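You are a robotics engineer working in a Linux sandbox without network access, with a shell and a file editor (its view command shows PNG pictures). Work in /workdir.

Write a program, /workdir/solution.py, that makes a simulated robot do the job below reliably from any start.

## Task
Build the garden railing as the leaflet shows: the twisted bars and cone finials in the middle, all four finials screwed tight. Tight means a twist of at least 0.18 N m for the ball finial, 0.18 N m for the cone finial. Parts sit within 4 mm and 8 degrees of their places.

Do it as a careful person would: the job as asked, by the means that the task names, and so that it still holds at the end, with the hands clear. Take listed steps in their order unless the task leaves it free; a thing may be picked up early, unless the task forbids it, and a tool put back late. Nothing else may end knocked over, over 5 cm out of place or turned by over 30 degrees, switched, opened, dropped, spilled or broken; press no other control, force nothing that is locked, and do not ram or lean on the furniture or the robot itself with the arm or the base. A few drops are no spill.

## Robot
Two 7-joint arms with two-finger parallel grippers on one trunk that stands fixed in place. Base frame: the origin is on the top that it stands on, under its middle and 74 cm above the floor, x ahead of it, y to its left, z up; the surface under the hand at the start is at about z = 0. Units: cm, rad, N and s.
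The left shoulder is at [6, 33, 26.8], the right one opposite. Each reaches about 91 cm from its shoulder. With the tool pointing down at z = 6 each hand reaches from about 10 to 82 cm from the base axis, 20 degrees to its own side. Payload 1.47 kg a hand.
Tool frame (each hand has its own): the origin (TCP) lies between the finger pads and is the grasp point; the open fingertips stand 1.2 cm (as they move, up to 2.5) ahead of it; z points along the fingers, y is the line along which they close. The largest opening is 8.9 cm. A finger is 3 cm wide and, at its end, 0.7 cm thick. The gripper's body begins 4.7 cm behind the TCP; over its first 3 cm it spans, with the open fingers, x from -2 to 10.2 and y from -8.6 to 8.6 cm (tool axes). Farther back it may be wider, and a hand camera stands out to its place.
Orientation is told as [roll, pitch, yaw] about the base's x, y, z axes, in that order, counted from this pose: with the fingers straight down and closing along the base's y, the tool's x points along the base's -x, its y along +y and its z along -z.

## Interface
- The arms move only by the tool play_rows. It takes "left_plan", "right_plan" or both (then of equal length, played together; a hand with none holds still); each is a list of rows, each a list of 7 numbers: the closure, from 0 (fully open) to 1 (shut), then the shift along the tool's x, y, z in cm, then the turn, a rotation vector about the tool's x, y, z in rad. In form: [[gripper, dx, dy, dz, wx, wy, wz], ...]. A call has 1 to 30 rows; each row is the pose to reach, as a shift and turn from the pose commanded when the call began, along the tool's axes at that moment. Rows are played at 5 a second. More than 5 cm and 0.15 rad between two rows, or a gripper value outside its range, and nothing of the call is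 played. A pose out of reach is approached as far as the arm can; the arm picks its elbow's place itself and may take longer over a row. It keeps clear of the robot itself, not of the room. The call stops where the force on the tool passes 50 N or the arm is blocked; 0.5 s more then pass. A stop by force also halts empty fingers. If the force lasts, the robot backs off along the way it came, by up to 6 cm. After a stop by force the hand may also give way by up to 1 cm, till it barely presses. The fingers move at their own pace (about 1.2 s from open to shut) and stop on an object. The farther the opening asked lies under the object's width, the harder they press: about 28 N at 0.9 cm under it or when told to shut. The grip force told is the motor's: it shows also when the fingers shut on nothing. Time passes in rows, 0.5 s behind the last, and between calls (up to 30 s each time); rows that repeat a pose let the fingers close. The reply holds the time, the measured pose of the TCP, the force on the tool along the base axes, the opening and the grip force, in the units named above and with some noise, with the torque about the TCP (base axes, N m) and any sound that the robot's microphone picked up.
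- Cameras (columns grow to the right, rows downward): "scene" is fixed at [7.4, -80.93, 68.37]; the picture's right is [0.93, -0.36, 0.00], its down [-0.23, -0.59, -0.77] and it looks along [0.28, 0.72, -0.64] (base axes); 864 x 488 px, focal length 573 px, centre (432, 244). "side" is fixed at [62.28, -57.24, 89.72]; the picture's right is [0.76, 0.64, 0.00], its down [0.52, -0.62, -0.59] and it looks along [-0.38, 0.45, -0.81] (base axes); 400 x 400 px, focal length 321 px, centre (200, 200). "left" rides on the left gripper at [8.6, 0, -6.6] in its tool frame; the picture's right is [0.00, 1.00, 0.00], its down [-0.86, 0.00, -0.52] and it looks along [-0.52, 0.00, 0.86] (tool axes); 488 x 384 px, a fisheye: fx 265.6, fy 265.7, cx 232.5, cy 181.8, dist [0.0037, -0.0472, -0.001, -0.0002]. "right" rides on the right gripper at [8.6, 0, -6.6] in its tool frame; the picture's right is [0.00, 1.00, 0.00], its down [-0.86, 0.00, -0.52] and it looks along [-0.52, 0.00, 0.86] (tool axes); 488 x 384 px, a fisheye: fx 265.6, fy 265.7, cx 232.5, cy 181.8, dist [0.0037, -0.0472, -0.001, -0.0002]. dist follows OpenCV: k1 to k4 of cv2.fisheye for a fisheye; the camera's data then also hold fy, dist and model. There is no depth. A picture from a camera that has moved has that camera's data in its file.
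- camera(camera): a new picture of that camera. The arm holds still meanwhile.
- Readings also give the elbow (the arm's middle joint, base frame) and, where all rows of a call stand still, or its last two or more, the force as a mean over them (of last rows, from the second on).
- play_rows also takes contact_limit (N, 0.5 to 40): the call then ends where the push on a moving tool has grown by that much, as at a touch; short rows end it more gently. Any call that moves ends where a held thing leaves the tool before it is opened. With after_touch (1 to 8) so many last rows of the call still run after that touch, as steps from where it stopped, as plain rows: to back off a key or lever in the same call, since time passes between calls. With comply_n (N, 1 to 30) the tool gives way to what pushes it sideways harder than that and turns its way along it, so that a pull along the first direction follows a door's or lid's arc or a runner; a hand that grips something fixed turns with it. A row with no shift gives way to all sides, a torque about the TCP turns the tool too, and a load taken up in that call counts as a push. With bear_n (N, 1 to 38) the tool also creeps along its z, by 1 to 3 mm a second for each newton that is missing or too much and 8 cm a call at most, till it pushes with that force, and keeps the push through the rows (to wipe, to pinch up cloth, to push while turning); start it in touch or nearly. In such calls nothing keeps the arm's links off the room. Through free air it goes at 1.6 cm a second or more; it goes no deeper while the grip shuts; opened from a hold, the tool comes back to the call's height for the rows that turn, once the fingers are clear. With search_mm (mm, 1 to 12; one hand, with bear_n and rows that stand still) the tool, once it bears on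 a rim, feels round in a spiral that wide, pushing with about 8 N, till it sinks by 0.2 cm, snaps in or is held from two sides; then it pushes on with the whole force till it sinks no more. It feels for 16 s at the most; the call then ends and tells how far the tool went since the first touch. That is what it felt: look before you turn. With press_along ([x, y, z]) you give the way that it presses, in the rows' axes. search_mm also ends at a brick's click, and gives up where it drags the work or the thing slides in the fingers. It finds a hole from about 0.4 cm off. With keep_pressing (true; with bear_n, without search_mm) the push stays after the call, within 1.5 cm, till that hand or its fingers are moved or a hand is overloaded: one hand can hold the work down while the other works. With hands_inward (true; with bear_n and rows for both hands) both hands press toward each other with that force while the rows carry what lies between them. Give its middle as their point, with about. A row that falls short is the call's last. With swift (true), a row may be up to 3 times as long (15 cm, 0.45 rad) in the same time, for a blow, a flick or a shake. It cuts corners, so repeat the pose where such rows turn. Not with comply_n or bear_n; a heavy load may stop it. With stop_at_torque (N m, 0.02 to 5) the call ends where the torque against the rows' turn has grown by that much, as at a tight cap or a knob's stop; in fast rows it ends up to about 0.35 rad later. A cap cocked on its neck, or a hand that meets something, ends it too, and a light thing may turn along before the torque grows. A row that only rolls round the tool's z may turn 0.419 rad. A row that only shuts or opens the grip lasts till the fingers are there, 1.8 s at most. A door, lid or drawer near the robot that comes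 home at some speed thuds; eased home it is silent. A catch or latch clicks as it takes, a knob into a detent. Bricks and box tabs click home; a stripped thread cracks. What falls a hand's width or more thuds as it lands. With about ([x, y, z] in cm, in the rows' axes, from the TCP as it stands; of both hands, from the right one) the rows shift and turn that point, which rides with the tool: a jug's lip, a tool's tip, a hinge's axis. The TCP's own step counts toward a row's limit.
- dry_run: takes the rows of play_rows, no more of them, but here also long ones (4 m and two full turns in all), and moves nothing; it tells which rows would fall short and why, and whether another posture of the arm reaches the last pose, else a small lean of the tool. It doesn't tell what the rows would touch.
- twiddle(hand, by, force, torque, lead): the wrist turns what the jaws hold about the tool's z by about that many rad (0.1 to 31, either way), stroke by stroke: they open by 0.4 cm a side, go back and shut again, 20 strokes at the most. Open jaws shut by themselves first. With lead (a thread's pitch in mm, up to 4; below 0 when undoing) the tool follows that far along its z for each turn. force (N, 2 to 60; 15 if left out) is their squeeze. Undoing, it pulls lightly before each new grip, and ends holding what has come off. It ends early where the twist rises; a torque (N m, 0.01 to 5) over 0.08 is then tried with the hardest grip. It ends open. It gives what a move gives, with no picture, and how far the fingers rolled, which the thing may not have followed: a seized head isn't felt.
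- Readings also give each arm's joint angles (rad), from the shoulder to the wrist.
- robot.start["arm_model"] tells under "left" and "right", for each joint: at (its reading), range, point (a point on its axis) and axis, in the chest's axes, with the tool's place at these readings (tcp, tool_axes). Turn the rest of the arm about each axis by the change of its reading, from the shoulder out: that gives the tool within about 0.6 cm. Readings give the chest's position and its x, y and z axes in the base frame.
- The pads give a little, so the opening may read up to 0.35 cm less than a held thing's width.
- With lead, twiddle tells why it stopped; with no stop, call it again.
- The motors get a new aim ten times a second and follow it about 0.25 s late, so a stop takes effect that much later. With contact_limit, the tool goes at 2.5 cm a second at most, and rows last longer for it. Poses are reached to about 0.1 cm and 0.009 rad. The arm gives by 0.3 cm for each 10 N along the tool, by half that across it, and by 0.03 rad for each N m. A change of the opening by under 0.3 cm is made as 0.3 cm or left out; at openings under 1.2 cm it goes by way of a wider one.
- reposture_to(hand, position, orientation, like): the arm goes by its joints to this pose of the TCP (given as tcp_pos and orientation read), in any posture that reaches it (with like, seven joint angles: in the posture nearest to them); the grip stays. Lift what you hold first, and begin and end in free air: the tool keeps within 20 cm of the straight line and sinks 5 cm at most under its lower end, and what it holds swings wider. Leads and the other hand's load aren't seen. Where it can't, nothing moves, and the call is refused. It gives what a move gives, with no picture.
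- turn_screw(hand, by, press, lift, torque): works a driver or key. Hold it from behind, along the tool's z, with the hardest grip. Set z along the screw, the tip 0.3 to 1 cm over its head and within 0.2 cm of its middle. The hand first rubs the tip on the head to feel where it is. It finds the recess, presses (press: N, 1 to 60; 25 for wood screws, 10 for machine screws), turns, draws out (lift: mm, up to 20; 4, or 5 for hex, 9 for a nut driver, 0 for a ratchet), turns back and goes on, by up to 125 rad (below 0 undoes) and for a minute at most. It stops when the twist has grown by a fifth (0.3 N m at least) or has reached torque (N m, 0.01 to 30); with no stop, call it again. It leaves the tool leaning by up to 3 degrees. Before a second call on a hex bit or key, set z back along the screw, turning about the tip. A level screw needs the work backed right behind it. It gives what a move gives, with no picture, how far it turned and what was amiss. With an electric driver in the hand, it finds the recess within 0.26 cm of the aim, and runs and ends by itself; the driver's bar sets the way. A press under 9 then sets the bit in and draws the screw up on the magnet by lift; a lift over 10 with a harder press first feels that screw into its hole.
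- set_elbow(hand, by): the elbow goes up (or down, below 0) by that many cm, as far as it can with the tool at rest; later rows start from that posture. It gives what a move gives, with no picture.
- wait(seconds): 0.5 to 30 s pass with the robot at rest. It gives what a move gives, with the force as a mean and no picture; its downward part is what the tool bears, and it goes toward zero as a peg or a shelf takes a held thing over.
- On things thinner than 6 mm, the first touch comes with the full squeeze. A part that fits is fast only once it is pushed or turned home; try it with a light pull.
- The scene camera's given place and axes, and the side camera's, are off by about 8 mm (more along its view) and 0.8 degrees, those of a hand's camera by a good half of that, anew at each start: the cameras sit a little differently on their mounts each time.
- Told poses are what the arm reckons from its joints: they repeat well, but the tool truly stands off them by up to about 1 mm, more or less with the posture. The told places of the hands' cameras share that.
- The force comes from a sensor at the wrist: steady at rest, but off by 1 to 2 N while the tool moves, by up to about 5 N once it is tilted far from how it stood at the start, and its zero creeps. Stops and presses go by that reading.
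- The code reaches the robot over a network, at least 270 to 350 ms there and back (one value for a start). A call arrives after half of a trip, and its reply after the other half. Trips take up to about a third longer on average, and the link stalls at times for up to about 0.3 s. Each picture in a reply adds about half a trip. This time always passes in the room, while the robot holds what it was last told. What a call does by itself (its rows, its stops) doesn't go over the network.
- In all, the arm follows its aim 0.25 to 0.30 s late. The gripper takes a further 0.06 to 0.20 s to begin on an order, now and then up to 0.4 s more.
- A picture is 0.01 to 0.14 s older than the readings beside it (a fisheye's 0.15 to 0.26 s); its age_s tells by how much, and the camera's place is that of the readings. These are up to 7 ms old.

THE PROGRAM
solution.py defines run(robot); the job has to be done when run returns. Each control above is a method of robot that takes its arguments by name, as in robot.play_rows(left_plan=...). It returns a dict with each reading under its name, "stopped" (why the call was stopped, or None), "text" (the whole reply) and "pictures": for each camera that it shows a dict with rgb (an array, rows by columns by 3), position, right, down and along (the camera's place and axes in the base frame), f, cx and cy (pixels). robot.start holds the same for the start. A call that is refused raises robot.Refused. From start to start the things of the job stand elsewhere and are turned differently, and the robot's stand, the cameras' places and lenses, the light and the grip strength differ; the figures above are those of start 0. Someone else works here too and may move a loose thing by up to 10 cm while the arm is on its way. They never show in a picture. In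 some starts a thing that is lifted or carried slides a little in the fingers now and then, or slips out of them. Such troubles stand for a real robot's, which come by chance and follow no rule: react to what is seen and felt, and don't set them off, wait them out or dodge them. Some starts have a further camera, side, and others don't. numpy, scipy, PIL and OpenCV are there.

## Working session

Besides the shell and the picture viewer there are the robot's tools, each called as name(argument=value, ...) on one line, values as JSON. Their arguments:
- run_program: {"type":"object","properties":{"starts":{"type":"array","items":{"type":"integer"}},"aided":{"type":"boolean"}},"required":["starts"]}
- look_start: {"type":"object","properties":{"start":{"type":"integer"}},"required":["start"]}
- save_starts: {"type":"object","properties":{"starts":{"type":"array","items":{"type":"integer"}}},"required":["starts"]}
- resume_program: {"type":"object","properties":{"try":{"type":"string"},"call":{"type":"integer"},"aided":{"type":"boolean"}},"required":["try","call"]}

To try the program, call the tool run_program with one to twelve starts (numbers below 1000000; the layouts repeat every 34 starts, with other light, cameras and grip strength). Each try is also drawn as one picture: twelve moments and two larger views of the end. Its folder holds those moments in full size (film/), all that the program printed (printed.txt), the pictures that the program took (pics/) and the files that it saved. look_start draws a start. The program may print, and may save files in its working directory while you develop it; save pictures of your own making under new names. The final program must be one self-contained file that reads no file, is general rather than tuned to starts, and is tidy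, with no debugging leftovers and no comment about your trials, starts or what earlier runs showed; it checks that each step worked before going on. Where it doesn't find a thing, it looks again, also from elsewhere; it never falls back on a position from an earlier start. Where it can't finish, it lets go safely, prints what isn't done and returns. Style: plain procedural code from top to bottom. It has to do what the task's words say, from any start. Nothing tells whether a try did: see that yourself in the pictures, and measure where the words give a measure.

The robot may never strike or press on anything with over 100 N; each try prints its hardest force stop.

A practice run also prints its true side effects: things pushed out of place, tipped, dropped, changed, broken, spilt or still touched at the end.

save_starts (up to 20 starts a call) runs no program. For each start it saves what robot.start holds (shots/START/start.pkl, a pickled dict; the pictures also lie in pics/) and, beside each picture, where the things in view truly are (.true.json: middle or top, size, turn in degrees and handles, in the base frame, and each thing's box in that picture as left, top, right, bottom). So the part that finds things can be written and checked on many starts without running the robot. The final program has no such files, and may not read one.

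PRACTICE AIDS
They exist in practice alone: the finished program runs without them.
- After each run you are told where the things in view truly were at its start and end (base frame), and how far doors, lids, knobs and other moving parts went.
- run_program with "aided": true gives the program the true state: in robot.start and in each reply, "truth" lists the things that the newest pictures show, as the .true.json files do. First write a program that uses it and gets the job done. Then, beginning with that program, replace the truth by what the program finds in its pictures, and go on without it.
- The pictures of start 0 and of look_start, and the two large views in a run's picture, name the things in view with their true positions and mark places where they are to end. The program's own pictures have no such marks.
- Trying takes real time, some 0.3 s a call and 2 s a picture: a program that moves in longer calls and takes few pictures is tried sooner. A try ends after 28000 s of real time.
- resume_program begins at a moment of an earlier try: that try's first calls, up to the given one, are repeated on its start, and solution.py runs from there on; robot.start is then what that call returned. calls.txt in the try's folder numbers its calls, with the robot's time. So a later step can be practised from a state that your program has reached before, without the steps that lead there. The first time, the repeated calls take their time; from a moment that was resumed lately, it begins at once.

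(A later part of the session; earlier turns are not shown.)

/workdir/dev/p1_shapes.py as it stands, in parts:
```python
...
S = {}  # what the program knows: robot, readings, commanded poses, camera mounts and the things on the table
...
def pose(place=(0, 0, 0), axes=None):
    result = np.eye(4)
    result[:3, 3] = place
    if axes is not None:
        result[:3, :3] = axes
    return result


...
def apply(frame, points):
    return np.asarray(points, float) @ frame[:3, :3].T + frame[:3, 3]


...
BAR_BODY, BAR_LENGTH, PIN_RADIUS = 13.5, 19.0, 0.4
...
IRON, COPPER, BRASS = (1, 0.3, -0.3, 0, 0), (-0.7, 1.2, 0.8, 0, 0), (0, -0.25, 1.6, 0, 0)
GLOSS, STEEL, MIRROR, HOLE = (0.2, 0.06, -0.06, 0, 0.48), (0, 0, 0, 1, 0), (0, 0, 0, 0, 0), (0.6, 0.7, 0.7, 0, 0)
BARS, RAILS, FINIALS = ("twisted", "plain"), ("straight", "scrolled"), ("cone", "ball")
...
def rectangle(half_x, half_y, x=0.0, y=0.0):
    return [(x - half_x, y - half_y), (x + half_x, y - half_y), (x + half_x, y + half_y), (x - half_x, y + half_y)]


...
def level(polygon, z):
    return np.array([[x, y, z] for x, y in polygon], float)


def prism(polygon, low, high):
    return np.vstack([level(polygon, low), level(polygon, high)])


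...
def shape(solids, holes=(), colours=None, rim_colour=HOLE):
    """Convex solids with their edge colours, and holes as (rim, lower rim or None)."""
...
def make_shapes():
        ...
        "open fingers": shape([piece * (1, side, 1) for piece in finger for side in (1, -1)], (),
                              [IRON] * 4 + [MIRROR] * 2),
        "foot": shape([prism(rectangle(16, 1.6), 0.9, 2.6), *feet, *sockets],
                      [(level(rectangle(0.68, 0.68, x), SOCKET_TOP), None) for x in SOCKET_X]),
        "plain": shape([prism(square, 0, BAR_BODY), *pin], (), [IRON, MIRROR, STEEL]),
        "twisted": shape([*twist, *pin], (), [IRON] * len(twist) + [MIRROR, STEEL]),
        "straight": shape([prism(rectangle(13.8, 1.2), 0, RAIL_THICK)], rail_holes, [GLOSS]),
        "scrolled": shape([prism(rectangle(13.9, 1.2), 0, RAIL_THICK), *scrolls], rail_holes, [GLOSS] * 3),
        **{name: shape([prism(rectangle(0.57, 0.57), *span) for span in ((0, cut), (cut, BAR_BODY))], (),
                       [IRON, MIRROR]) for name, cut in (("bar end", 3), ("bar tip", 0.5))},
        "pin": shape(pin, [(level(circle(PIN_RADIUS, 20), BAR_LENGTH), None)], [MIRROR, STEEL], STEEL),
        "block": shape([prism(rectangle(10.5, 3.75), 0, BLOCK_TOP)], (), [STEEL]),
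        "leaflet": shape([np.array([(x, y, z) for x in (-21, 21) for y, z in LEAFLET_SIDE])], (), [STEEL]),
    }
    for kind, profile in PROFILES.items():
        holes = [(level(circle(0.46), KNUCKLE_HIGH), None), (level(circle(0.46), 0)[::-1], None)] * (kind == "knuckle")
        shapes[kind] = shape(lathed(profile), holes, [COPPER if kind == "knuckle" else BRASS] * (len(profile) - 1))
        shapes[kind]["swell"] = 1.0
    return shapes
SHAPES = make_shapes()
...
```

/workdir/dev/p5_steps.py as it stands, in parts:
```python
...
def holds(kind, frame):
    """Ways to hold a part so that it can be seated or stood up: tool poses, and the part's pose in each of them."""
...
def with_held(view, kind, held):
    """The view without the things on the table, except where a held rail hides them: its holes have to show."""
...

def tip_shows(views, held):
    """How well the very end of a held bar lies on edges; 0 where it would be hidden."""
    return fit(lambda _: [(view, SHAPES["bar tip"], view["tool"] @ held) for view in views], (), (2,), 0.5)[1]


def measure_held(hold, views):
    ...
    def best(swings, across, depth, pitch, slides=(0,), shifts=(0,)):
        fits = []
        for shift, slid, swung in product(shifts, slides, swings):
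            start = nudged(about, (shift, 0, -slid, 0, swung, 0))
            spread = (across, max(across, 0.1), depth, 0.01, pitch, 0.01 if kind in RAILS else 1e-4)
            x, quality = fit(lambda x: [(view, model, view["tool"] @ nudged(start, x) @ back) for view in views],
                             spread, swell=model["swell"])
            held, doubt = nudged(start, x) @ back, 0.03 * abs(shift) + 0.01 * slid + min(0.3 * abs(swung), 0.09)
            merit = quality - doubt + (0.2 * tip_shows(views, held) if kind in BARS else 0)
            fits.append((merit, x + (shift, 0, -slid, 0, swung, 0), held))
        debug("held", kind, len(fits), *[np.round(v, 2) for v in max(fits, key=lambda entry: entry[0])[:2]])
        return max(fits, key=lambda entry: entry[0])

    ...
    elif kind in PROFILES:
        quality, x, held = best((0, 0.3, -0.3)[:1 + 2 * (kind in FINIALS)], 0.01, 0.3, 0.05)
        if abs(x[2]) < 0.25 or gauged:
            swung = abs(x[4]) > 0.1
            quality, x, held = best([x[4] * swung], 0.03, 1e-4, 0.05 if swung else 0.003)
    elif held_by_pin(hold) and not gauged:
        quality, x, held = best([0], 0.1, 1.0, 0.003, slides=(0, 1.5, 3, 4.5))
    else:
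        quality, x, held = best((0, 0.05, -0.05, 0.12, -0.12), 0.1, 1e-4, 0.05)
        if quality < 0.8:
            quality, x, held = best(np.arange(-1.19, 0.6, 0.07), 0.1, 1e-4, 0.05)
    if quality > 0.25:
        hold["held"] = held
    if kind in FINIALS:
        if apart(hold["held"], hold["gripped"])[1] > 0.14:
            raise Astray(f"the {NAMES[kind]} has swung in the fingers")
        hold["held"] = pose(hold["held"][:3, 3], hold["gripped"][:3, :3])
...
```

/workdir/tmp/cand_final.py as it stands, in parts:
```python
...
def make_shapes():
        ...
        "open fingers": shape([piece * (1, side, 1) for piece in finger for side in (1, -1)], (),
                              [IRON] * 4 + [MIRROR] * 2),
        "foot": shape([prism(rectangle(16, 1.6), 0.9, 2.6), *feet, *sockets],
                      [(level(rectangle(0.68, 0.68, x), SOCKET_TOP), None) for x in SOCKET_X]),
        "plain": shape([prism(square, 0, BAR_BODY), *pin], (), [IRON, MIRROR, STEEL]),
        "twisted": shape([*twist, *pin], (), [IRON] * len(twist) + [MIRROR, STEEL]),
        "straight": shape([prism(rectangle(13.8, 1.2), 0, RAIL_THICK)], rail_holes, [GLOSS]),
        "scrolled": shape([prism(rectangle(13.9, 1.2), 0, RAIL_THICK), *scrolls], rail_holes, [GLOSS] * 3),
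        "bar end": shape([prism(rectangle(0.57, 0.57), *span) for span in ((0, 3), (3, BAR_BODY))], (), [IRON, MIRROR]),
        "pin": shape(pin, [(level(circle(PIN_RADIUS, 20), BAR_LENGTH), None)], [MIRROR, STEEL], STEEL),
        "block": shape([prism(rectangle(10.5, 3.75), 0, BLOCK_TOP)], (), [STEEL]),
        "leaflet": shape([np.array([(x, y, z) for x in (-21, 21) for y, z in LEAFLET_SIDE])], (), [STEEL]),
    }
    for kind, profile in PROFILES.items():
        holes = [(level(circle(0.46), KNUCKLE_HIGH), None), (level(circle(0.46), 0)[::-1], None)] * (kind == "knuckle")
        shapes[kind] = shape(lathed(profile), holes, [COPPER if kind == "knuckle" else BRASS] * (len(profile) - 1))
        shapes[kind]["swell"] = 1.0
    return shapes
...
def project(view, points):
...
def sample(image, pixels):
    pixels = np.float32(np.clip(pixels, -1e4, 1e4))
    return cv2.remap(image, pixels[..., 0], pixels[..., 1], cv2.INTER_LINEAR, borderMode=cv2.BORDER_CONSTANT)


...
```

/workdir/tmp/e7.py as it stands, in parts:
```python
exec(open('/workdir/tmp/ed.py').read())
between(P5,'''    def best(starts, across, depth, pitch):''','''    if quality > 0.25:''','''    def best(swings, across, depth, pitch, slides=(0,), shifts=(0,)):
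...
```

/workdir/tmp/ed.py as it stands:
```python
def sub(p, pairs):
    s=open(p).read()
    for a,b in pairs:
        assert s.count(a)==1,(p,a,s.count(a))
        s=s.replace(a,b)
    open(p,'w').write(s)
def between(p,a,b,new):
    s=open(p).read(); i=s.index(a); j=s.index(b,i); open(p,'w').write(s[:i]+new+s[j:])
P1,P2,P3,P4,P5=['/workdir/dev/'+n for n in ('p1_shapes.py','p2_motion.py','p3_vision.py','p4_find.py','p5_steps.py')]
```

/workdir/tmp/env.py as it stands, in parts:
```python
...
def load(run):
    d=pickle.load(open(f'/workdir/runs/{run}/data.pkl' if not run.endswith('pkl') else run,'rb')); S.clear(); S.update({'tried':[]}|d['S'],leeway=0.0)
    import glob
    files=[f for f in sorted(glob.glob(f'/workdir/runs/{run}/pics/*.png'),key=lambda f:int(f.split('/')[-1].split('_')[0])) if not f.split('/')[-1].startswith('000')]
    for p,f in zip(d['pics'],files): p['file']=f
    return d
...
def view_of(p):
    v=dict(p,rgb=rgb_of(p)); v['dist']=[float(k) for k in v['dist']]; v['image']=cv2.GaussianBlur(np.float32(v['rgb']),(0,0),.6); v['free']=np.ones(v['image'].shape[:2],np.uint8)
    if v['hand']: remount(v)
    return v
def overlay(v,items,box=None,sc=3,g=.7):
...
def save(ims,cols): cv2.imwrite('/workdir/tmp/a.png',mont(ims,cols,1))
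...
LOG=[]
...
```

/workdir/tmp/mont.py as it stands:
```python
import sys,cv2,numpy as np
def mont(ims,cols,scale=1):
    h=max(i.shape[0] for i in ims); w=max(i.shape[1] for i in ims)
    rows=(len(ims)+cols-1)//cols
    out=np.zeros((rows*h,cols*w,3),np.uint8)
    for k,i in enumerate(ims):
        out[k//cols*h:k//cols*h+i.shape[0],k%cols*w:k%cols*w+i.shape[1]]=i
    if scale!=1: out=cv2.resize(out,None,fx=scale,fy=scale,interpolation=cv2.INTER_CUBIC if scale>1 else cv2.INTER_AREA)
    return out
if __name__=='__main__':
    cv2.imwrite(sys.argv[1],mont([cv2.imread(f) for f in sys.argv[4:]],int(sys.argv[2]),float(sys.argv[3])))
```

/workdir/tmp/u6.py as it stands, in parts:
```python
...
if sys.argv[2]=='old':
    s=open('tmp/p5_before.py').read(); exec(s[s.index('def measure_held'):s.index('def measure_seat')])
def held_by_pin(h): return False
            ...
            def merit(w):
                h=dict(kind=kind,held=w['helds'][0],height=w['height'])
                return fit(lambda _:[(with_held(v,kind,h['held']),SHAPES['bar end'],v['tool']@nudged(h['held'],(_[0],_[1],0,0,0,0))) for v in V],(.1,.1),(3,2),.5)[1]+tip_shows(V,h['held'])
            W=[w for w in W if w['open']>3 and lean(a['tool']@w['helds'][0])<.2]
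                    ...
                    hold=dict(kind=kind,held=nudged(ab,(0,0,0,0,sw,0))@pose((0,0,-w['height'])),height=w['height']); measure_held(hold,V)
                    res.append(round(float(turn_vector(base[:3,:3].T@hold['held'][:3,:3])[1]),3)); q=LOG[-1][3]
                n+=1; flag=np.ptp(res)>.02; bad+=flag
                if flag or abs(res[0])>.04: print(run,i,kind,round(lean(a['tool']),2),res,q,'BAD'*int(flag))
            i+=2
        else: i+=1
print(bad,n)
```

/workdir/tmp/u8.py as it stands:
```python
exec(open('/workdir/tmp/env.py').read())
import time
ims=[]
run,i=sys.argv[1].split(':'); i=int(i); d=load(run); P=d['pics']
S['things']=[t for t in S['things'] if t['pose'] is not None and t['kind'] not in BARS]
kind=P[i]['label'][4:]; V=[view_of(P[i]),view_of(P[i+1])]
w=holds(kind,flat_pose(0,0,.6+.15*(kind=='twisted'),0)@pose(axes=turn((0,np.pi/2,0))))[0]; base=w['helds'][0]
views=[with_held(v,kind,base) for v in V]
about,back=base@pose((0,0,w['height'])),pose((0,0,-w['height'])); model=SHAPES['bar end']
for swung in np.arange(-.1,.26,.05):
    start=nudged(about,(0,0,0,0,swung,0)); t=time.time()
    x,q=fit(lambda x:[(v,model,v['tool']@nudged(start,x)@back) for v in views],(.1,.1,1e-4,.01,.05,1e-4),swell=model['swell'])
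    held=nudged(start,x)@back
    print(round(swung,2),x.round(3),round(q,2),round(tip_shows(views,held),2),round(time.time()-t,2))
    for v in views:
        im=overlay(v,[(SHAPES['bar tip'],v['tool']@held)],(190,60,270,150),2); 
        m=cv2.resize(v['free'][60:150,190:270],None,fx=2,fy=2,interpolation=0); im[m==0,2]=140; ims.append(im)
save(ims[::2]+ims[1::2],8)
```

View /workdir/tmp/a.png

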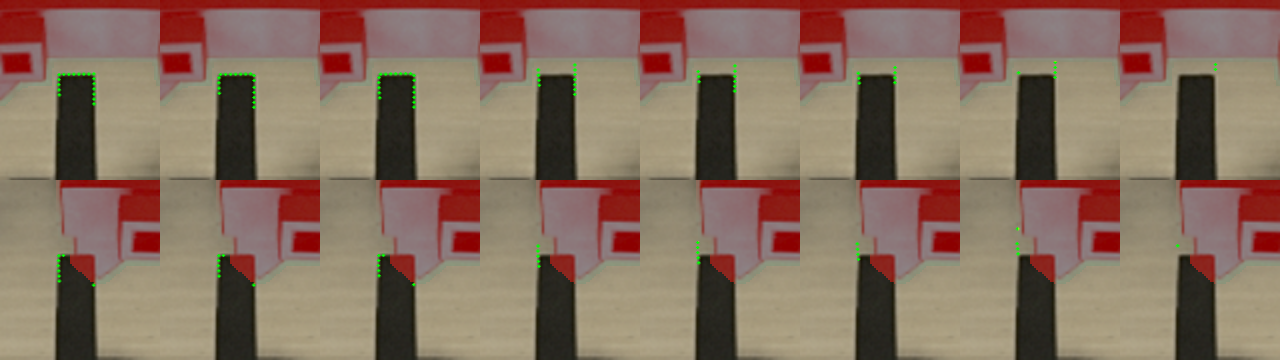

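```bash
cd /workdir; python3 - <<'EOF'
exec(open('tmp/ed.py').read())
sub(P1,[('''        **{name: shape([prism(rectangle(0.57, 0.57), *span) for span in ((0, cut), (cut, BAR_BODY))], (),
                       [IRON, MIRROR]) for name, cut in (("bar end", 3), ("bar tip", 0.5))},
''','''        "bar end": shape([prism(rectangle(0.57, 0.57), *span) for span in ((0, 3), (3, BAR_BODY))], (), [IRON, MIRROR]),
''')])
between(P5,'def tip_shows','def measure_held','''def tip_shows(view, held):
    """How much lighter the picture is just beyond the end of a held bar than just short of it (0 to 1)."""
    corners = project(view, apply(view["tool"] @ held, level(rectangle(0.57, 0.57), 0)))
    pixels = corners[np.argsort(corners[:, 1])[:2]].mean(0) + np.array([[(0, -1.5), (0, 1.5)]])
    beyond, short = sample(view["image"], pixels)[0].mean(1) + 5
    return np.clip(beyond / short - 1, 0, 1) * sample(view["free"], pixels)[0, 0]


''')
sub(P5,[("merit = quality - doubt + (0.2 * tip_shows(views, held) if kind in BARS else 0)","merit = quality - doubt + (0.25 * max(tip_shows(view, held) for view in views) if kind in BARS else 0)"),
("best((0, 0.05, -0.05, 0.12, -0.12), 0.1, 1e-4, 0.05)","best(np.linspace(-0.25, 0.25, 11), 0.1, 1e-4, 0.05)")])
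sub('tmp/u6.py',[("tip_shows(V,h['held'])","max(tip_shows(v,h['held']) for v in V)"),("if flag or abs(res[0])>.04:","Q.append(float(q0))\n                if flag or abs(res[0])>.04:"),("; q=LOG[-1][3]","; q=LOG[-1][3]; q0=q if sw==0 else q0"),("bad=n=0","bad=n=0; Q=[]"),("print(bad,n)","print(bad,n,np.sort(Q)[:12],np.median(Q))")])
EOF
(python3 tmp/u6.py 'runs/02[0-3]*/data.pkl' new > tmp/o1.txt &  python3 tmp/u6.py 'runs/025*/data.pkl' new > tmp/o2.txt; wait); cat tmp/o1.txt; echo; cat tmp/o2.txt
```

```text
020_start260 28 twisted 3.14 [-0.28, -0.4, -0.3, -0.29] 0.46 BAD
020_start260 30 twisted 3.13 [-0.28, -0.422, -0.3, -0.29] 0.47 BAD
020_start260 63 twisted 3.14 [0.0, 0.09, -0.09, 0.2] 0.24 BAD
020_start260 65 twisted 3.11 [0.429, 0.43, -0.37, -0.36] 0.27 BAD
020_start260 69 plain 3.14 [-0.352, -0.33, -0.371, -0.361] 0.61 BAD
020_start260 71 plain 3.12 [-0.353, 0.431, -0.37, -0.361] 0.58 BAD
020_start260 75 plain 3.14 [-0.356, -0.33, -0.376, -0.369] 0.6 BAD
020_start260 77 plain 3.12 [-0.412, -0.33, -0.375, -0.367] 0.64 BAD
020_start261 28 twisted 3.14 [-0.353, -0.332, -0.373, -0.363] 0.78 BAD
020_start261 30 twisted 3.12 [-0.352, -0.332, -0.373, -0.362] 0.62 BAD
020_start261 34 twisted 3.14 [-0.351, -0.332, -0.371, -0.362] 0.66 BAD
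020_start261 36 twisted 3.12 [-0.351, -0.331, -0.372, -0.361] 0.66 BAD
020_start261 40 plain 3.14 [0.0, -0.54, -0.905, 0.2] 0.24 BAD
020_start261 42 plain 3.13 [0.0, 0.455, -0.09, 0.2] 0.22 BAD
020_start261 46 plain 3.14 [-0.49, -0.929, -0.44, -0.838] 0.36 BAD
020_start261 48 plain 3.13 [-0.838, -0.929, -0.37, -0.5] 0.39 BAD
020_start263 28 twisted 3.14 [-0.344, -0.33, 0.472, 0.472] 0.53 BAD
020_start263 30 twisted 3.14 [-0.348, -0.33, -0.3, -0.29] 0.61 BAD
020_start263 34 twisted 3.14 [-0.673, -0.672, -0.673, -0.673] 1.16 
020_start263 36 twisted 3.14 [-0.671, -0.67, -0.671, -0.671] 1.15 
020_start263 40 plain 3.14 [-0.348, 0.476, -0.368, -0.358] 0.66 BAD
020_start263 42 plain 3.13 [0.463, -0.394, -0.368, -0.358] 0.58 BAD
020_start263 46 plain 3.14 [0.473, -0.396, 0.472, 0.473] 0.71 BAD
020_start263 48 plain 3.13 [0.466, -0.397, 0.465, 0.466] 0.63 BAD
020_start264 32 twisted 3.14 [0.462, 0.463, 0.461, 0.462] 0.55 
020_start264 34 twisted 3.13 [0.444, -0.473, -0.455, 0.444] 0.46 BAD
020_start264 38 twisted 3.14 [-0.473, 0.477, -0.474, -0.475] 0.36 BAD
020_start264 40 twisted 3.13 [-0.346, -0.401, -0.3, -0.461] 0.44 BAD
020_start264 44 plain 3.14 [-0.542, -0.398, -0.37, -0.36] 0.47 BAD
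020_start264 46 plain 3.13 [-0.417, -0.399, -0.37, -0.56] 0.39 BAD
020_start264 50 plain 3.14 [0.461, -0.468, -0.503, -0.492] 0.31 BAD
020_start264 52 plain 3.12 [-0.417, -0.444, -0.503, -0.445] 0.29 BAD
020_start265 31 twisted 3.14 [0.463, 0.463, 0.462, 0.462] 0.6 
020_start265 33 twisted 3.14 [-0.648, -0.647, -0.649, -0.649] 0.62 
020_start265 37 twisted 3.14 [0.457, 0.457, -0.3, 0.456] 0.71 BAD
020_start265 39 twisted 3.13 [0.447, -0.33, -0.3, -0.358] 0.58 BAD
020_start265 65 plain 3.14 [0.461, -0.467, -0.09, 0.2] 0.14 BAD
020_start265 67 plain 3.12 [0.453, 0.09, 0.452, 0.451] 0.36 BAD
020_start266 29 twisted 3.14 [-0.344, 0.45, -0.369, -0.359] 0.34 BAD
020_start266 31 twisted 3.12 [0.0, -0.568, -1.154, -0.36] 0.41 BAD
020_start266 35 twisted 3.14 [-0.651, -0.651, -0.65, -0.652] 0.37 
020_start266 37 twisted 3.14 [0.447, -0.434, -0.431, -0.655] 0.41 BAD
020_start266 41 plain 3.14 [0.0, 0.09, 0.442, 0.446] 0.34 BAD
020_start266 43 plain 3.13 [0.444, 0.09, 0.444, 0.444] 0.45 BAD
020_start266 47 plain 3.14 [0.471, 0.472, -0.09, 0.471] 0.3 BAD
020_start266 49 plain 3.13 [0.0, 0.09, -0.09, 0.2] 0.08 BAD
020_start267 29 twisted 3.14 [-0.35, -0.392, -0.37, -0.36] 0.51 BAD
020_start267 31 twisted 3.12 [0.437, 0.436, 0.437, 0.438] 0.59 
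020_start267 35 twisted 3.14 [0.473, 0.474, 0.472, 0.473] 0.52 
020_start267 37 twisted 3.14 [0.48, 0.48, 0.479, 0.48] 0.52 
020_start267 41 plain 3.14 [0.477, 0.477, 0.476, 0.476] 0.58 
020_start267 43 plain 3.12 [0.451, 0.448, 0.451, 0.452] 0.37 
020_start267 47 plain 3.14 [-0.466, 0.479, -0.09, 0.2] 0.18 BAD
020_start267 49 plain 3.12 [-0.465, 0.09, -0.09, 0.2] 0.22 BAD
020_start268 50 twisted 3.14 [-0.64, -0.64, -0.641, -0.641] 0.77 
020_start268 52 twisted 3.14 [-0.64, -0.642, -0.64, -0.64] 0.81 
020_start268 56 plain 3.14 [0.446, 0.444, 0.445, 0.446] 0.6 
020_start268 84 plain 3.14 [0.449, 0.446, 0.448, 0.447] 0.82 
020_start268 86 plain 3.13 [0.441, 0.443, 0.444, -0.352] 0.47 BAD
020_start268 108 plain 2.24 [-0.012, -0.001, -0.009, 0.073] 0.94 BAD
020_start268 110 plain 2.36 [0.016, 0.038, -0.005, 0.06] 0.97 BAD
020_start268 112 plain 2.38 [0.049, 0.061, 0.053, 0.089] 0.97 BAD
020_start268 114 plain 2.37 [0.033, 0.056, 0.023, 0.095] 0.98 BAD
020_start268 116 plain 2.35 [0.037, 0.06, 0.039, 0.095] 1.0 BAD
020_start268 118 plain 2.36 [0.033, 0.054, 0.022, 0.089] 1.0 BAD
020_start268 120 plain 2.38 [0.051, 0.08, 0.033, 0.123] 0.98 BAD
020_start268 122 plain 2.35 [0.039, 0.061, 0.014, 0.084] 0.98 BAD
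020_start268 124 plain 2.36 [0.036, 0.057, 0.025, 0.096] 0.97 BAD
020_start268 126 plain 2.36 [0.031, 0.071, -0.007, 0.074] 0.94 BAD
020_start269 32 twisted 3.14 [-0.829, -0.33, 0.432, -0.829] 0.49 BAD
020_start269 34 twisted 3.12 [-0.34, -0.33, -0.3, -0.29] 0.66 BAD
020_start269 38 twisted 3.14 [-0.666, -0.665, 0.444, 0.445] 0.67 BAD
020_start269 40 twisted 3.13 [-0.667, -0.666, -0.668, -0.668] 0.59 
020_start269 44 plain 3.14 [0.475, 0.476, -0.842, 0.475] 0.4 BAD
020_start269 46 plain 3.12 [0.0, 0.415, 0.417, -0.418] 0.34 BAD
020_start269 50 plain 3.14 [-0.409, -0.408, -0.411, -0.409] 0.45 
020_start269 52 plain 3.13 [-0.412, -0.456, -0.428, -0.413] 0.44 BAD
021_start277 32 twisted 3.14 [0.473, 0.474, 0.473, 0.472] 0.81 
021_start277 34 twisted 3.12 [0.464, 0.462, 0.463, 0.463] 0.75 
021_start277 38 twisted 3.14 [0.478, -0.87, -0.872, 0.478] 0.67 BAD
021_start277 40 twisted 3.11 [-0.871, -0.869, -0.872, -0.871] 0.67 
021_start277 50 plain 3.14 [0.478, 0.477, 0.477, 0.476] 0.64 
021_start277 52 plain 3.12 [-0.481, 0.466, -0.429, -0.42] 0.46 BAD
021_start282 32 twisted 3.14 [-0.28, 0.462, 0.463, 0.463] 0.63 BAD
021_start282 34 twisted 3.14 [0.454, 0.455, 0.454, 0.454] 0.58 
021_start282 38 twisted 3.14 [0.445, 0.443, 0.444, 0.445] 0.72 
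021_start282 40 twisted 3.13 [-0.28, 0.425, -0.3, 0.425] 0.7 BAD
021_start282 44 plain 3.14 [-0.347, 0.448, 0.449, 0.449] 0.57 BAD
021_start282 46 plain 3.13 [0.425, 0.426, -0.367, 0.425] 0.54 BAD
021_start282 50 plain 3.14 [-0.418, -0.396, 0.442, 0.441] 0.43 BAD
021_start282 52 plain 3.13 [-0.343, -0.328, -0.363, -0.419] 0.33 BAD
021_start284 31 twisted 3.14 [0.466, 0.467, 0.466, 0.467] 0.63 
021_start284 33 twisted 3.13 [0.462, 0.46, 0.461, 0.462] 0.55 
021_start284 37 twisted 3.14 [-0.34, -0.321, -0.3, -0.433] 0.36 BAD
021_start284 39 twisted 3.12 [-0.28, -0.416, -0.3, -0.29] 0.44 BAD
021_start284 43 plain 3.14 [0.465, 0.466, -0.369, 0.465] 0.65 BAD
021_start284 45 plain 3.14 [0.456, 0.455, 0.456, 0.456] 0.66 
021_start284 49 plain 3.14 [0.465, 0.465, 0.464, 0.465] 0.79 
021_start284 51 plain 3.13 [0.449, 0.451, -0.367, 0.45] 0.62 BAD
021_start285 31 twisted 3.14 [-0.35, -0.33, -0.37, -0.36] 0.7 BAD
021_start285 33 twisted 3.13 [-0.35, -0.33, -0.37, -0.36] 0.76 BAD
021_start285 37 twisted 3.14 [-0.352, -0.331, -0.292, -0.292] 0.82 BAD
021_start285 39 twisted 3.13 [-0.353, -0.669, -0.293, -0.293] 0.83 BAD
021_start285 43 plain 3.14 [-0.351, -0.331, -0.424, -0.41] 0.55 BAD
021_start285 45 plain 3.13 [-0.351, -0.331, -0.442, -0.432] 0.51 BAD
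021_start285 49 plain 3.14 [-0.351, -0.416, -0.42, -0.418] 0.5 BAD
021_start285 51 plain 3.14 [0.466, 0.467, -0.441, -0.431] 0.47 BAD
021_start286 35 twisted 3.14 [-0.344, 0.476, -0.3, 0.477] 0.6 BAD
021_start286 37 twisted 3.13 [-0.44, -0.445, -0.443, -0.442] 0.41 
021_start286 41 twisted 3.14 [0.479, -0.455, -0.3, 0.474] 0.56 BAD
021_start286 43 twisted 3.13 [-0.459, -0.457, -0.425, -0.421] 0.43 BAD
021_start286 47 plain 3.14 [-0.411, 0.475, -0.372, -0.413] 0.45 BAD
021_start286 49 plain 3.13 [-0.353, -0.402, -0.378, -0.363] 0.55 BAD
021_start286 53 plain 3.14 [-0.42, -0.401, -0.434, -0.426] 0.38 BAD
021_start286 55 plain 3.13 [-0.415, -0.397, -0.368, -0.357] 0.47 BAD
021_start293 30 twisted 3.14 [0.449, 0.451, 0.449, 0.45] 0.59 
021_start293 32 twisted 3.13 [-0.418, -0.422, -0.42, -0.419] 0.52 
021_start293 36 twisted 3.14 [-0.428, -0.327, -0.29, -0.29] 0.8 BAD
021_start293 38 twisted 3.13 [-0.28, 0.468, -0.3, -0.29] 0.71 BAD
021_start296 32 twisted 3.14 [-0.343, -0.327, -0.449, -0.29] 0.6 BAD
021_start296 34 twisted 3.13 [-0.438, -0.444, -0.449, -0.44] 0.36 
021_start296 38 twisted 3.14 [-0.448, -0.446, -0.449, -0.448] 0.49 
021_start296 40 twisted 3.13 [0.431, -0.445, 0.426, 0.429] 0.62 BAD
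021_start296 44 plain 3.14 [-0.48, -0.404, -0.371, -0.359] 0.41 BAD
021_start296 46 plain 3.13 [-0.479, -0.447, -0.37, -0.36] 0.61 BAD
021_start296 50 plain 3.14 [-0.35, -0.33, -0.367, -0.359] 0.61 BAD
021_start296 52 plain 3.13 [-0.35, -0.461, -0.371, -0.359] 0.47 BAD
021_start303 33 twisted 3.14 [0.465, 0.465, -0.357, 0.2] 0.21 BAD
021_start303 35 twisted 3.12 [-0.698, -0.697, -0.432, -0.699] 0.28 BAD
021_start303 39 twisted 3.14 [-0.349, -0.409, -0.36, -0.36] 0.46 BAD
021_start303 41 twisted 3.14 [-0.395, -0.33, -0.358, -0.346] 0.54 BAD
021_start303 45 plain 3.14 [-0.347, 0.09, -0.09, -0.356] 0.51 BAD
021_start303 47 plain 3.13 [0.0, 0.09, -0.09, 0.2] 0.08 BAD
021_start303 51 plain 3.14 [0.0, -0.387, -0.854, 0.2] 0.23 BAD
021_start303 53 plain 3.13 [0.0, 0.09, -0.09, 0.2] 0.15 BAD
021_start304 30 twisted 3.14 [-0.675, -0.674, -0.675, -0.675] 0.96 
021_start304 32 twisted 3.12 [-0.673, -0.672, -0.673, -0.673] 0.95 
021_start304 36 twisted 3.14 [-0.352, -0.407, -0.304, -0.293] 0.58 BAD
021_start304 38 twisted 3.12 [-0.416, -0.331, -0.302, -0.292] 0.69 BAD
021_start304 42 plain 3.14 [0.453, 0.452, 0.453, 0.453] 0.78 
021_start304 44 plain 3.13 [-0.35, -0.33, 0.446, 0.446] 0.56 BAD
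021_start304 48 plain 3.14 [0.461, -0.33, -0.3, 0.46] 0.61 BAD
021_start304 50 plain 3.12 [0.43, 0.431, 0.432, 0.432] 0.71 
021_start305 34 twisted 3.14 [-0.348, -0.33, -0.366, -0.351] 0.44 BAD
021_start305 36 twisted 3.13 [-0.35, -0.33, -0.359, -0.355] 0.53 BAD
021_start305 40 twisted 3.14 [-0.51, -0.33, -0.505, 0.2] 0.21 BAD
021_start305 42 twisted 3.12 [0.0, -0.33, 0.438, 0.438] 0.44 BAD
021_start305 46 plain 3.14 [-0.411, -0.51, -0.498, -0.49] 0.38 BAD
021_start305 48 plain 3.12 [0.445, 0.443, 0.444, 0.444] 0.52 
021_start305 52 plain 3.14 [-0.456, -0.452, 0.436, 0.437] 0.27 BAD
021_start305 54 plain 3.12 [0.458, -0.434, -0.432, -0.431] 0.5 BAD
022_start306 33 twisted 3.14 [-0.35, -0.329, -0.29, -0.29] 0.78 BAD
022_start306 35 twisted 3.13 [-0.35, -0.33, -0.29, -0.29] 0.91 BAD
022_start306 39 twisted 3.14 [-0.28, -0.388, -0.3, -0.29] 0.66 BAD
022_start306 41 twisted 3.14 [-0.28, -0.33, -0.3, -0.29] 0.51 BAD
022_start306 45 plain 3.14 [0.0, -0.472, -0.443, -0.432] 0.38 BAD
022_start306 47 plain 3.13 [-0.35, -0.469, 0.433, 0.433] 0.45 BAD
022_start306 51 plain 3.14 [-1.161, -0.33, -1.262, 0.2] 0.24 BAD
022_start306 53 plain 3.13 [-0.35, 0.09, 0.428, 0.43] 0.45 BAD
022_start309 30 twisted 3.14 [-0.655, -0.654, -0.653, -0.655] 0.47 
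022_start309 32 twisted 3.14 [-0.653, -0.653, -0.654, -0.654] 0.51 
022_start309 36 twisted 3.14 [0.461, -0.327, -0.36, 0.461] 0.32 BAD
022_start309 38 twisted 3.14 [-0.28, 0.464, -0.3, -0.29] 0.58 BAD
022_start309 42 plain 3.14 [0.0, 0.09, -0.09, 0.2] 0.19 BAD
022_start309 44 plain 3.13 [0.0, 0.09, -0.43, 0.2] 0.17 BAD
022_start309 48 plain 3.14 [0.0, -0.456, -0.362, -0.357] 0.54 BAD
022_start309 50 plain 3.14 [0.0, 0.09, -0.43, 0.2] 0.21 BAD
022_start312 28 twisted 3.14 [-0.342, -0.33, 0.478, -0.352] 0.51 BAD
022_start312 30 twisted 3.13 [-0.35, -0.33, -0.363, -0.355] 0.44 BAD
022_start312 34 twisted 3.14 [-0.344, -0.33, -0.358, -0.351] 0.6 BAD
022_start312 36 twisted 3.13 [-0.345, -0.33, -0.363, -0.357] 0.45 BAD
022_start312 40 plain 3.14 [0.461, 0.462, 0.46, 0.461] 0.58 
022_start312 42 plain 3.13 [0.465, 0.439, 0.441, -0.416] 0.35 BAD
022_start312 46 plain 3.14 [-0.475, -0.511, -0.486, -0.481] 0.41 BAD
022_start312 48 plain 3.13 [0.0, -0.438, -0.494, -0.418] 0.42 BAD
022_start316 33 twisted 3.14 [0.484, 0.483, 0.483, 0.484] 0.48 
022_start316 35 twisted 3.13 [0.496, 0.496, -0.09, 0.495] 0.54 BAD
022_start316 39 twisted 3.14 [-0.35, 0.465, 0.46, -0.354] 0.51 BAD
022_start316 41 twisted 3.12 [-0.611, -0.611, 0.458, -0.613] 0.25 BAD
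022_start316 56 plain 3.14 [0.513, 0.09, -0.09, 0.2] 0.24 BAD
022_start316 58 plain 3.14 [0.0, 0.09, -0.09, 0.2] 0.02 BAD
022_start316 68 plain 2.38 [0.056, 0.056, 0.054, 0.063] 1.08 
022_start316 70 plain 2.37 [0.055, 0.064, 0.052, 0.068] 1.1 
022_start321 39 twisted 3.14 [0.0, 0.09, -0.09, 0.2] -0.0 BAD
022_start321 41 twisted 3.12 [0.0, 0.09, -0.09, 0.2] 0.14 BAD
022_start321 45 plain 3.14 [0.0, 0.09, 0.446, 0.2] 0.24 BAD
022_start321 47 plain 3.12 [0.0, 0.09, -0.09, 0.2] 0.1 BAD
022_start322 30 twisted 3.14 [-0.445, -0.33, -0.3, -0.29] 0.47 BAD
022_start322 32 twisted 3.13 [0.452, -0.33, -0.3, 0.452] 0.47 BAD
022_start322 36 twisted 3.14 [-0.351, -0.33, 0.435, 0.436] 0.41 BAD
022_start322 38 twisted 3.13 [0.432, -0.33, 0.432, 0.432] 0.47 BAD
022_start322 42 plain 3.14 [-0.419, -0.879, -0.369, -0.36] 0.66 BAD
022_start322 44 plain 3.13 [-0.881, 0.429, -0.37, -0.36] 0.78 BAD
022_start322 48 plain 3.14 [-0.352, -0.469, -0.377, -0.363] 0.61 BAD
022_start322 50 plain 3.12 [-0.429, 0.568, -0.373, -0.362] 0.66 BAD
022_start323 31 twisted 3.14 [-0.339, -0.432, 0.45, 0.451] 0.48 BAD
022_start323 33 twisted 3.13 [-0.339, -0.33, -0.434, -0.348] 0.46 BAD
022_start323 37 twisted 2.84 [-1.236, -0.939, -0.09, -0.941] 0.36 BAD
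022_start323 39 twisted 2.83 [-1.237, 0.367, -1.237, -0.94] 0.3 BAD
022_start323 43 plain 3.14 [-0.341, 0.476, -0.43, -0.349] 0.58 BAD
022_start323 45 plain 3.12 [-0.343, -0.453, -0.363, -0.418] 0.48 BAD
022_start323 49 plain 2.84 [-1.223, -0.174, -1.223, 0.391] 0.35 BAD
022_start323 51 plain 2.85 [-1.221, -0.173, -1.222, 0.2] 0.25 BAD
022_start324 30 twisted 3.14 [-0.35, -0.33, -0.362, -0.36] 0.46 BAD
022_start324 32 twisted 3.13 [-0.35, -0.33, -0.367, -0.351] 0.68 BAD
022_start324 36 twisted 3.14 [0.473, -0.33, 0.472, 0.472] 0.55 BAD
022_start324 38 twisted 3.13 [-0.346, -0.33, 0.47, -0.356] 0.41 BAD
022_start324 42 plain 3.14 [-0.478, 0.458, -0.09, -0.486] 0.28 BAD
022_start324 44 plain 3.13 [-0.482, 0.454, -0.494, -0.492] 0.3 BAD
022_start324 48 plain 3.14 [0.473, 0.474, 0.473, 0.473] 0.6 
022_start324 50 plain 3.13 [0.459, 0.48, 0.458, -0.356] 0.58 BAD
022_start325 31 twisted 3.14 [0.475, 0.476, 0.475, 0.475] 0.49 
022_start325 33 twisted 3.12 [0.471, 0.473, -0.365, -0.359] 0.48 BAD
022_start325 37 twisted 3.14 [-0.35, -0.33, -0.09, -0.348] 0.44 BAD
022_start325 39 twisted 3.12 [-0.35, -0.33, 0.451, -0.349] 0.44 BAD
022_start325 43 plain 3.14 [-0.409, 0.475, -0.43, 0.2] 0.25 BAD
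022_start325 45 plain 3.13 [0.0, 0.09, -0.09, -0.417] 0.57 BAD
022_start325 49 plain 3.14 [-0.414, 0.477, -0.43, -0.424] 0.41 BAD
022_start325 51 plain 3.13 [0.468, 0.09, -0.433, -0.424] 0.41 BAD
022_start326 30 twisted 3.14 [-0.354, -0.332, -0.304, -0.294] 0.71 BAD
022_start326 32 twisted 3.13 [-0.353, -0.332, -0.303, 0.2] 0.16 BAD
022_start326 36 twisted 3.14 [0.0, 0.09, 0.457, 0.2] 0.12 BAD
022_start326 38 twisted 3.13 [-0.408, -0.32, -0.3, 0.469] 0.31 BAD
022_start326 42 plain 3.14 [0.442, 0.443, 0.444, 0.444] 0.52 
022_start326 44 plain 3.13 [0.432, 0.434, 0.432, 0.432] 0.71 
022_start326 48 plain 3.14 [0.445, 0.444, 0.445, 0.445] 0.64 
022_start326 50 plain 3.13 [0.44, 0.44, 0.443, 0.439] 0.41 
023_start341 33 twisted 3.14 [0.0, 0.427, 0.428, 0.429] 0.57 BAD
023_start341 35 twisted 3.13 [0.0, 0.416, 0.417, 0.2] 0.22 BAD
023_start341 39 twisted 3.14 [0.0, 0.09, -1.511, 0.2] 0.17 BAD
023_start341 41 twisted 3.13 [0.0, -0.316, -1.51, 0.2] 0.07 BAD
023_start341 45 plain 3.14 [-0.46, 0.42, 0.422, 0.423] 0.51 BAD
023_start341 47 plain 3.12 [-0.464, -0.446, 0.413, 0.2] 0.24 BAD
023_start341 51 plain 3.14 [0.0, 0.509, -1.522, 0.412] 0.82 BAD
023_start341 53 plain 3.13 [0.0, 0.09, -1.535, 0.2] 0.13 BAD
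023_start342 32 twisted 3.14 [0.478, 0.478, 0.477, 0.477] 0.76 
023_start342 34 twisted 3.13 [0.475, -0.33, 0.475, -0.355] 0.54 BAD
023_start342 38 twisted 3.14 [-0.347, -0.33, -0.3, -0.36] 0.44 BAD
023_start342 40 twisted 3.14 [-0.343, -0.33, -0.3, -0.29] 0.54 BAD
023_start342 44 plain 3.14 [-0.348, -0.459, -0.364, -0.357] 0.47 BAD
023_start342 46 plain 3.13 [-0.41, 0.474, -0.424, -0.423] 0.45 BAD
023_start342 50 plain 3.14 [-0.409, -0.394, 0.477, -0.359] 0.66 BAD
023_start342 52 plain 3.12 [0.447, 0.447, -0.432, 0.447] 0.53 BAD
023_start344 30 twisted 3.14 [0.457, 0.455, 0.456, 0.457] 0.67 
023_start344 32 twisted 3.14 [0.451, 0.452, 0.45, -0.29] 0.58 BAD
023_start344 36 twisted 3.14 [-0.28, -0.26, -0.24, -0.288] 0.62 BAD
023_start344 38 twisted 3.14 [-0.28, -0.26, -0.297, -0.29] 0.48 BAD
023_start344 42 plain 3.14 [-0.352, 0.449, 0.45, -0.362] 0.61 BAD
023_start344 44 plain 3.13 [0.434, 0.434, -0.376, -0.363] 0.66 BAD
023_start344 48 plain 3.14 [-0.279, -0.382, -0.299, -0.388] 0.44 BAD
023_start344 50 plain 3.13 [-0.35, -0.416, -0.301, -0.29] 0.41 BAD
023_start347 30 twisted 2.84 [0.375, 0.09, -0.16, 0.374] 0.33 BAD
023_start347 32 twisted 2.83 [0.0, 0.09, -0.09, 0.784] 0.28 BAD
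023_start347 36 twisted 3.14 [-0.341, 0.462, 0.461, -0.35] 0.34 BAD
023_start347 38 twisted 3.13 [0.0, 0.09, 0.462, 0.2] 0.23 BAD
023_start347 42 plain 3.14 [0.481, 0.435, 0.436, 0.436] 0.74 BAD
023_start347 44 plain 3.13 [0.421, 0.422, 0.423, 0.421] 0.51 
023_start347 48 plain 3.14 [-0.305, -0.36, 0.447, -0.354] 0.66 BAD
023_start347 50 plain 3.13 [0.449, 0.447, 0.448, 0.448] 0.61 
023_start348 31 twisted 3.14 [0.468, -0.4, -0.648, -0.648] 0.51 BAD
023_start348 33 twisted 3.13 [-0.34, -0.432, -0.3, -0.43] 0.5 BAD
023_start348 37 twisted 3.14 [-0.346, 0.468, -0.364, -0.361] 0.58 BAD
023_start348 39 twisted 3.14 [-0.345, -0.393, -0.425, -0.29] 0.69 BAD
023_start348 43 plain 3.14 [-0.413, -0.393, -0.365, 0.448] 0.55 BAD
023_start348 45 plain 3.13 [-0.411, -0.395, -0.421, -0.419] 0.77 BAD
023_start348 49 plain 3.14 [-0.411, -0.393, -0.421, -0.42] 0.53 BAD
023_start348 51 plain 3.13 [-0.412, -0.462, -0.366, -0.492] 0.38 BAD
023_start349 31 twisted 3.14 [0.46, -0.33, -0.3, 0.46] 0.35 BAD
023_start349 33 twisted 3.13 [0.459, -0.33, 0.458, 0.459] 0.46 BAD
023_start349 37 twisted 3.14 [0.461, 0.461, -0.364, 0.461] 0.55 BAD
023_start349 39 twisted 3.13 [-0.35, -0.33, 0.458, 0.458] 0.36 BAD
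023_start349 43 plain 3.14 [-0.426, -0.405, -0.372, -0.496] 0.52 BAD
023_start349 45 plain 3.13 [0.462, 0.463, -0.376, -0.496] 0.47 BAD
023_start349 49 plain 3.14 [-0.35, -0.462, -0.372, -0.362] 0.66 BAD
023_start349 51 plain 3.12 [-0.35, -0.399, -0.37, -0.36] 0.66 BAD
023_start351 31 twisted 3.14 [0.434, -0.33, 0.434, -0.417] 0.27 BAD
023_start351 33 twisted 3.12 [0.414, 0.415, 0.416, 0.414] 0.64 
023_start351 37 twisted 3.14 [0.443, 0.446, -0.367, -0.36] 0.32 BAD
023_start351 39 twisted 3.13 [-0.35, 0.09, -0.361, 0.434] 0.44 BAD
023_start351 43 plain 3.14 [0.484, 0.485, 0.467, 0.483] 0.37 
023_start351 45 plain 3.13 [0.0, 0.09, -0.09, 0.2] 0.04 BAD
023_start351 49 plain 3.14 [0.464, 0.465, 0.463, 0.464] 0.51 
023_start351 51 plain 3.13 [0.435, 0.433, 0.434, 0.434] 0.55 
023_start355 35 twisted 3.14 [-0.35, -0.33, 0.437, -0.36] 0.41 BAD
023_start355 37 twisted 3.14 [-0.35, 0.09, -0.37, 0.2] 0.21 BAD
023_start355 41 twisted 3.14 [0.443, 0.443, 0.443, 0.444] 0.66 
023_start355 43 twisted 3.13 [-0.35, -0.33, -0.363, -0.36] 0.32 BAD
023_start355 47 plain 3.14 [-0.348, 0.09, -0.09, -0.355] 0.41 BAD
023_start355 49 plain 3.12 [0.519, -0.457, -0.432, -0.356] 0.47 BAD
023_start355 53 plain 3.14 [-0.889, -0.889, -0.89, -0.889] 0.68 
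023_start355 55 plain 3.08 [-0.891, -0.89, -0.891, -0.891] 0.68 
023_start356 30 twisted 3.14 [-0.343, -0.33, -0.3, -0.29] 0.46 BAD
023_start356 32 twisted 3.12 [-0.348, -0.33, -0.3, -0.354] 0.27 BAD
023_start356 36 twisted 3.14 [0.435, 0.09, 0.435, 0.435] 0.67 BAD
023_start356 38 twisted 3.14 [0.433, 0.09, 0.432, 0.432] 0.48 BAD
023_start356 42 plain 3.14 [-0.345, 0.447, -0.43, -0.42] 0.39 BAD
023_start356 44 plain 3.13 [-0.351, -0.46, 0.432, 0.433] 0.4 BAD
023_start356 48 plain 3.14 [-0.349, -0.33, -0.365, -0.356] 0.64 BAD
023_start356 50 plain 3.13 [-0.352, -0.396, -0.37, -0.423] 0.4 BAD
023_start358 32 twisted 3.14 [-0.343, 0.467, 0.465, 0.466] 0.44 BAD
023_start358 34 twisted 3.13 [-0.343, -0.33, -0.412, -0.352] 0.48 BAD
023_start358 38 twisted 3.14 [0.451, 0.449, 0.451, 0.451] 0.65 
023_start358 40 twisted 3.12 [0.445, 0.446, 0.447, 0.447] 0.31 
023_start358 44 plain 3.14 [0.461, 0.519, 0.46, 0.46] 0.44 BAD
023_start358 46 plain 3.12 [0.431, 0.432, 0.433, 0.434] 0.62 
023_start358 50 plain 3.14 [0.462, 0.464, 0.46, 0.461] 0.49 
023_start358 52 plain 3.13 [0.0, 0.09, -0.09, 0.2] 0.11 BAD
243 323 [ 0.   -0.    0.    0.02  0.02  0.03  0.05  0.06  0.08  0.1   0.11  0.12] 0.5199999809265137

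025_start416 53 twisted 2.59 [-0.18, -0.089, -0.18, -0.082] 0.86 BAD
025_start419 91 plain 2.57 [-0.052, -0.048, -0.056, -0.047] 1.21 
025_start419 93 plain 2.62 [-0.047, -0.044, -0.052, -0.043] 1.19 
1 80 [0.91 1.02 1.04 1.07 1.08 1.08 1.08 1.09 1.09 1.1  1.1  1.11] 1.2
```

```bash
cd /workdir; grep -m2 "\] grip" runs/023_start358/log.txt runs/025_start416/log.txt | cut -c1-120; grep -n '"twisted": (1' runs/023_start358/solution.py dev/p5_steps.py | cut -c1-160; sed -i 's/tip_shows(views,held)/max(tip_shows(v,held) for v in views)/; s/bar tip/bar end/; s/np.arange(-.1,.26,.05)/np.arange(-.15,.21,.05)/' tmp/u8.py; python3 tmp/u8.py 025_start416:53
```

```text
runs/023_start358/log.txt:[199 p32] grip [39.41, 20.82, 15.62] [0.002, 0.002, -1.806] F [0.0, 0.3, 0.6] gap 1.2
runs/023_start358/log.txt:[278 p38] grip [37.19, 11.15, 15.52] [0.003, 0.0, -1.806] F [0.2, 0.4, 0.2] gap 1.2
runs/025_start416/log.txt:[234 p32] grip [32.6, 31.73, 15.5] [0.0, 0.0, -1.155] F [0.1, -0.3, 0.3] gap 1.19
runs/025_start416/log.txt:[338 p43] grip [36.88, 22.48, 15.54] [-0.002, 0.002, 1.986] F [0.0, -0.3, 0.1] gap 1.19
runs/023_start358/solution.py:1727:    "twisted": (12.85, 1.2, 0.63), "plain": (12.85, 1.2, 0.63), "straight": (0.4, 2.4, 1.0),
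dev/p5_steps.py:13:    "twisted": (12.85, 1.2, 0.63), "plain": (12.85, 1.2, 0.63), "straight": (0.4, 2.4, 1.0),
-0.15 [-0.042 -0.018  0.    -0.002  0.125 -0.   ] 0.93 1.0 0.02
-0.1 [-0.031 -0.02   0.    -0.001  0.094 -0.   ] 0.91 0.08 0.01
-0.05 [-0.011 -0.018  0.    -0.002  0.027 -0.   ] 0.93 1.0 0.01
0.0 [-0.005 -0.023  0.    -0.001  0.015 -0.   ] 0.85 0.0 0.01
0.05 [ 0.009 -0.02   0.    -0.002 -0.025 -0.   ] 0.9 0.0 0.01
0.1 [ 0.02  -0.022  0.    -0.001 -0.056  0.   ] 0.89 0.0 0.01
0.15 [ 0.032 -0.022  0.    -0.002 -0.09   0.   ] 0.91 0.0 0.01
0.2 [ 0.022 -0.02  -0.    -0.002 -0.057 -0.   ] 0.57 0.0 0.01
```

View /workdir/tmp/a.png

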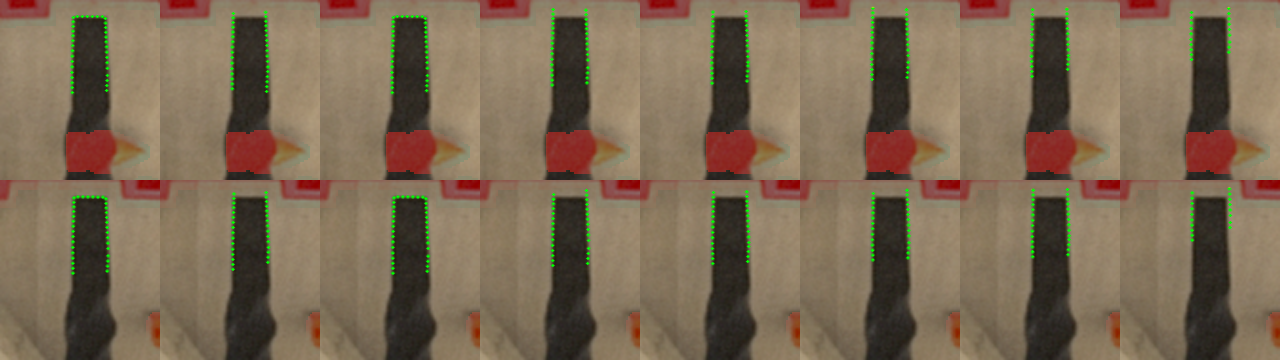

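```bash
cd /workdir; cat > tmp/u9.py <<'EOF'
exec(open('/workdir/tmp/env.py').read())
ims=[]
for spec in sys.argv[1:]:
    run,i=spec.split(':'); i=int(i); d=load(run); P=d['pics']
    S['things']=[t for t in S['things'] if t['pose'] is not None and t['kind'] not in BARS]
    kind=P[i]['label'][4:]; V=[view_of(P[i]),view_of(P[i+1])]
    w=holds(kind,pose())[0]
    for v in V:
        v=with_held(v,kind,w['helds'][0])
        im=overlay(v,[(SHAPES['bar end'],v['tool']@w['helds'][0])],(130,60,340,300),2); 
        m=cv2.resize(v['free'][60:300,130:340],None,fx=2,fy=2,interpolation=0); im[m==0,2]=im[m==0,2]//2+70; ims.append(im)
save(ims,4)
EOF
python3 tmp/u9.py 023_start358:32 025_start416:62
```

```text
Traceback (most recent call last):
  File "/workdir/tmp/u9.py", line 7, in <module>
    w=holds(kind,pose())[0]
      ~~~~~^^^^^^^^^^^^^
  File "<string>", line 1793, in holds
KeyError: ''
```

View /workdir/tmp/a.png

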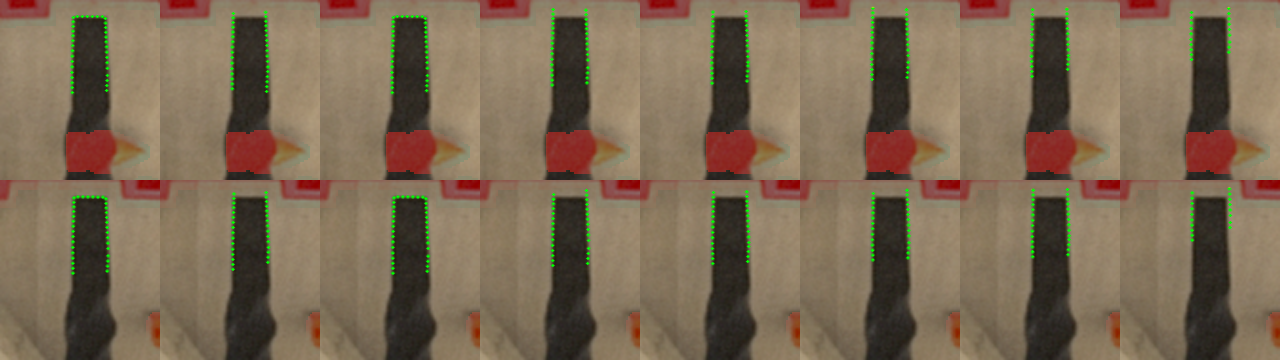

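```bash
cd /workdir; sed -i "s/t\['pose'\] is not None and t\['kind'\] not in BARS/t['kind']=='foot'/" tmp/u6.py; (python3 tmp/u6.py 'runs/02[12]*/data.pkl' new > tmp/o1.txt &  python3 tmp/u6.py 'runs/023*/data.pkl' new > tmp/o2.txt; wait); tail -15 tmp/o1.txt; echo; tail -12 tmp/o2.txt
```

```text
022_start316 68 plain 2.38 [0.056, 0.056, 0.054, 0.063] 1.08 
022_start316 70 plain 2.37 [0.055, 0.064, 0.052, 0.068] 1.1 
0 154 [0.93 1.01 1.02 1.04 1.05 1.06 1.06 1.07 1.07 1.08 1.09 1.09] 1.17

023_start355 53 plain 3.14 [-0.053, -0.054, -0.056, -0.053] 1.19 
023_start355 55 plain 3.08 [-0.055, -0.057, -0.057, -0.055] 1.13 
0 80 [0.97 1.01 1.04 1.05 1.06 1.06 1.06 1.07 1.08 1.09 1.09 1.1 ] 1.16
```

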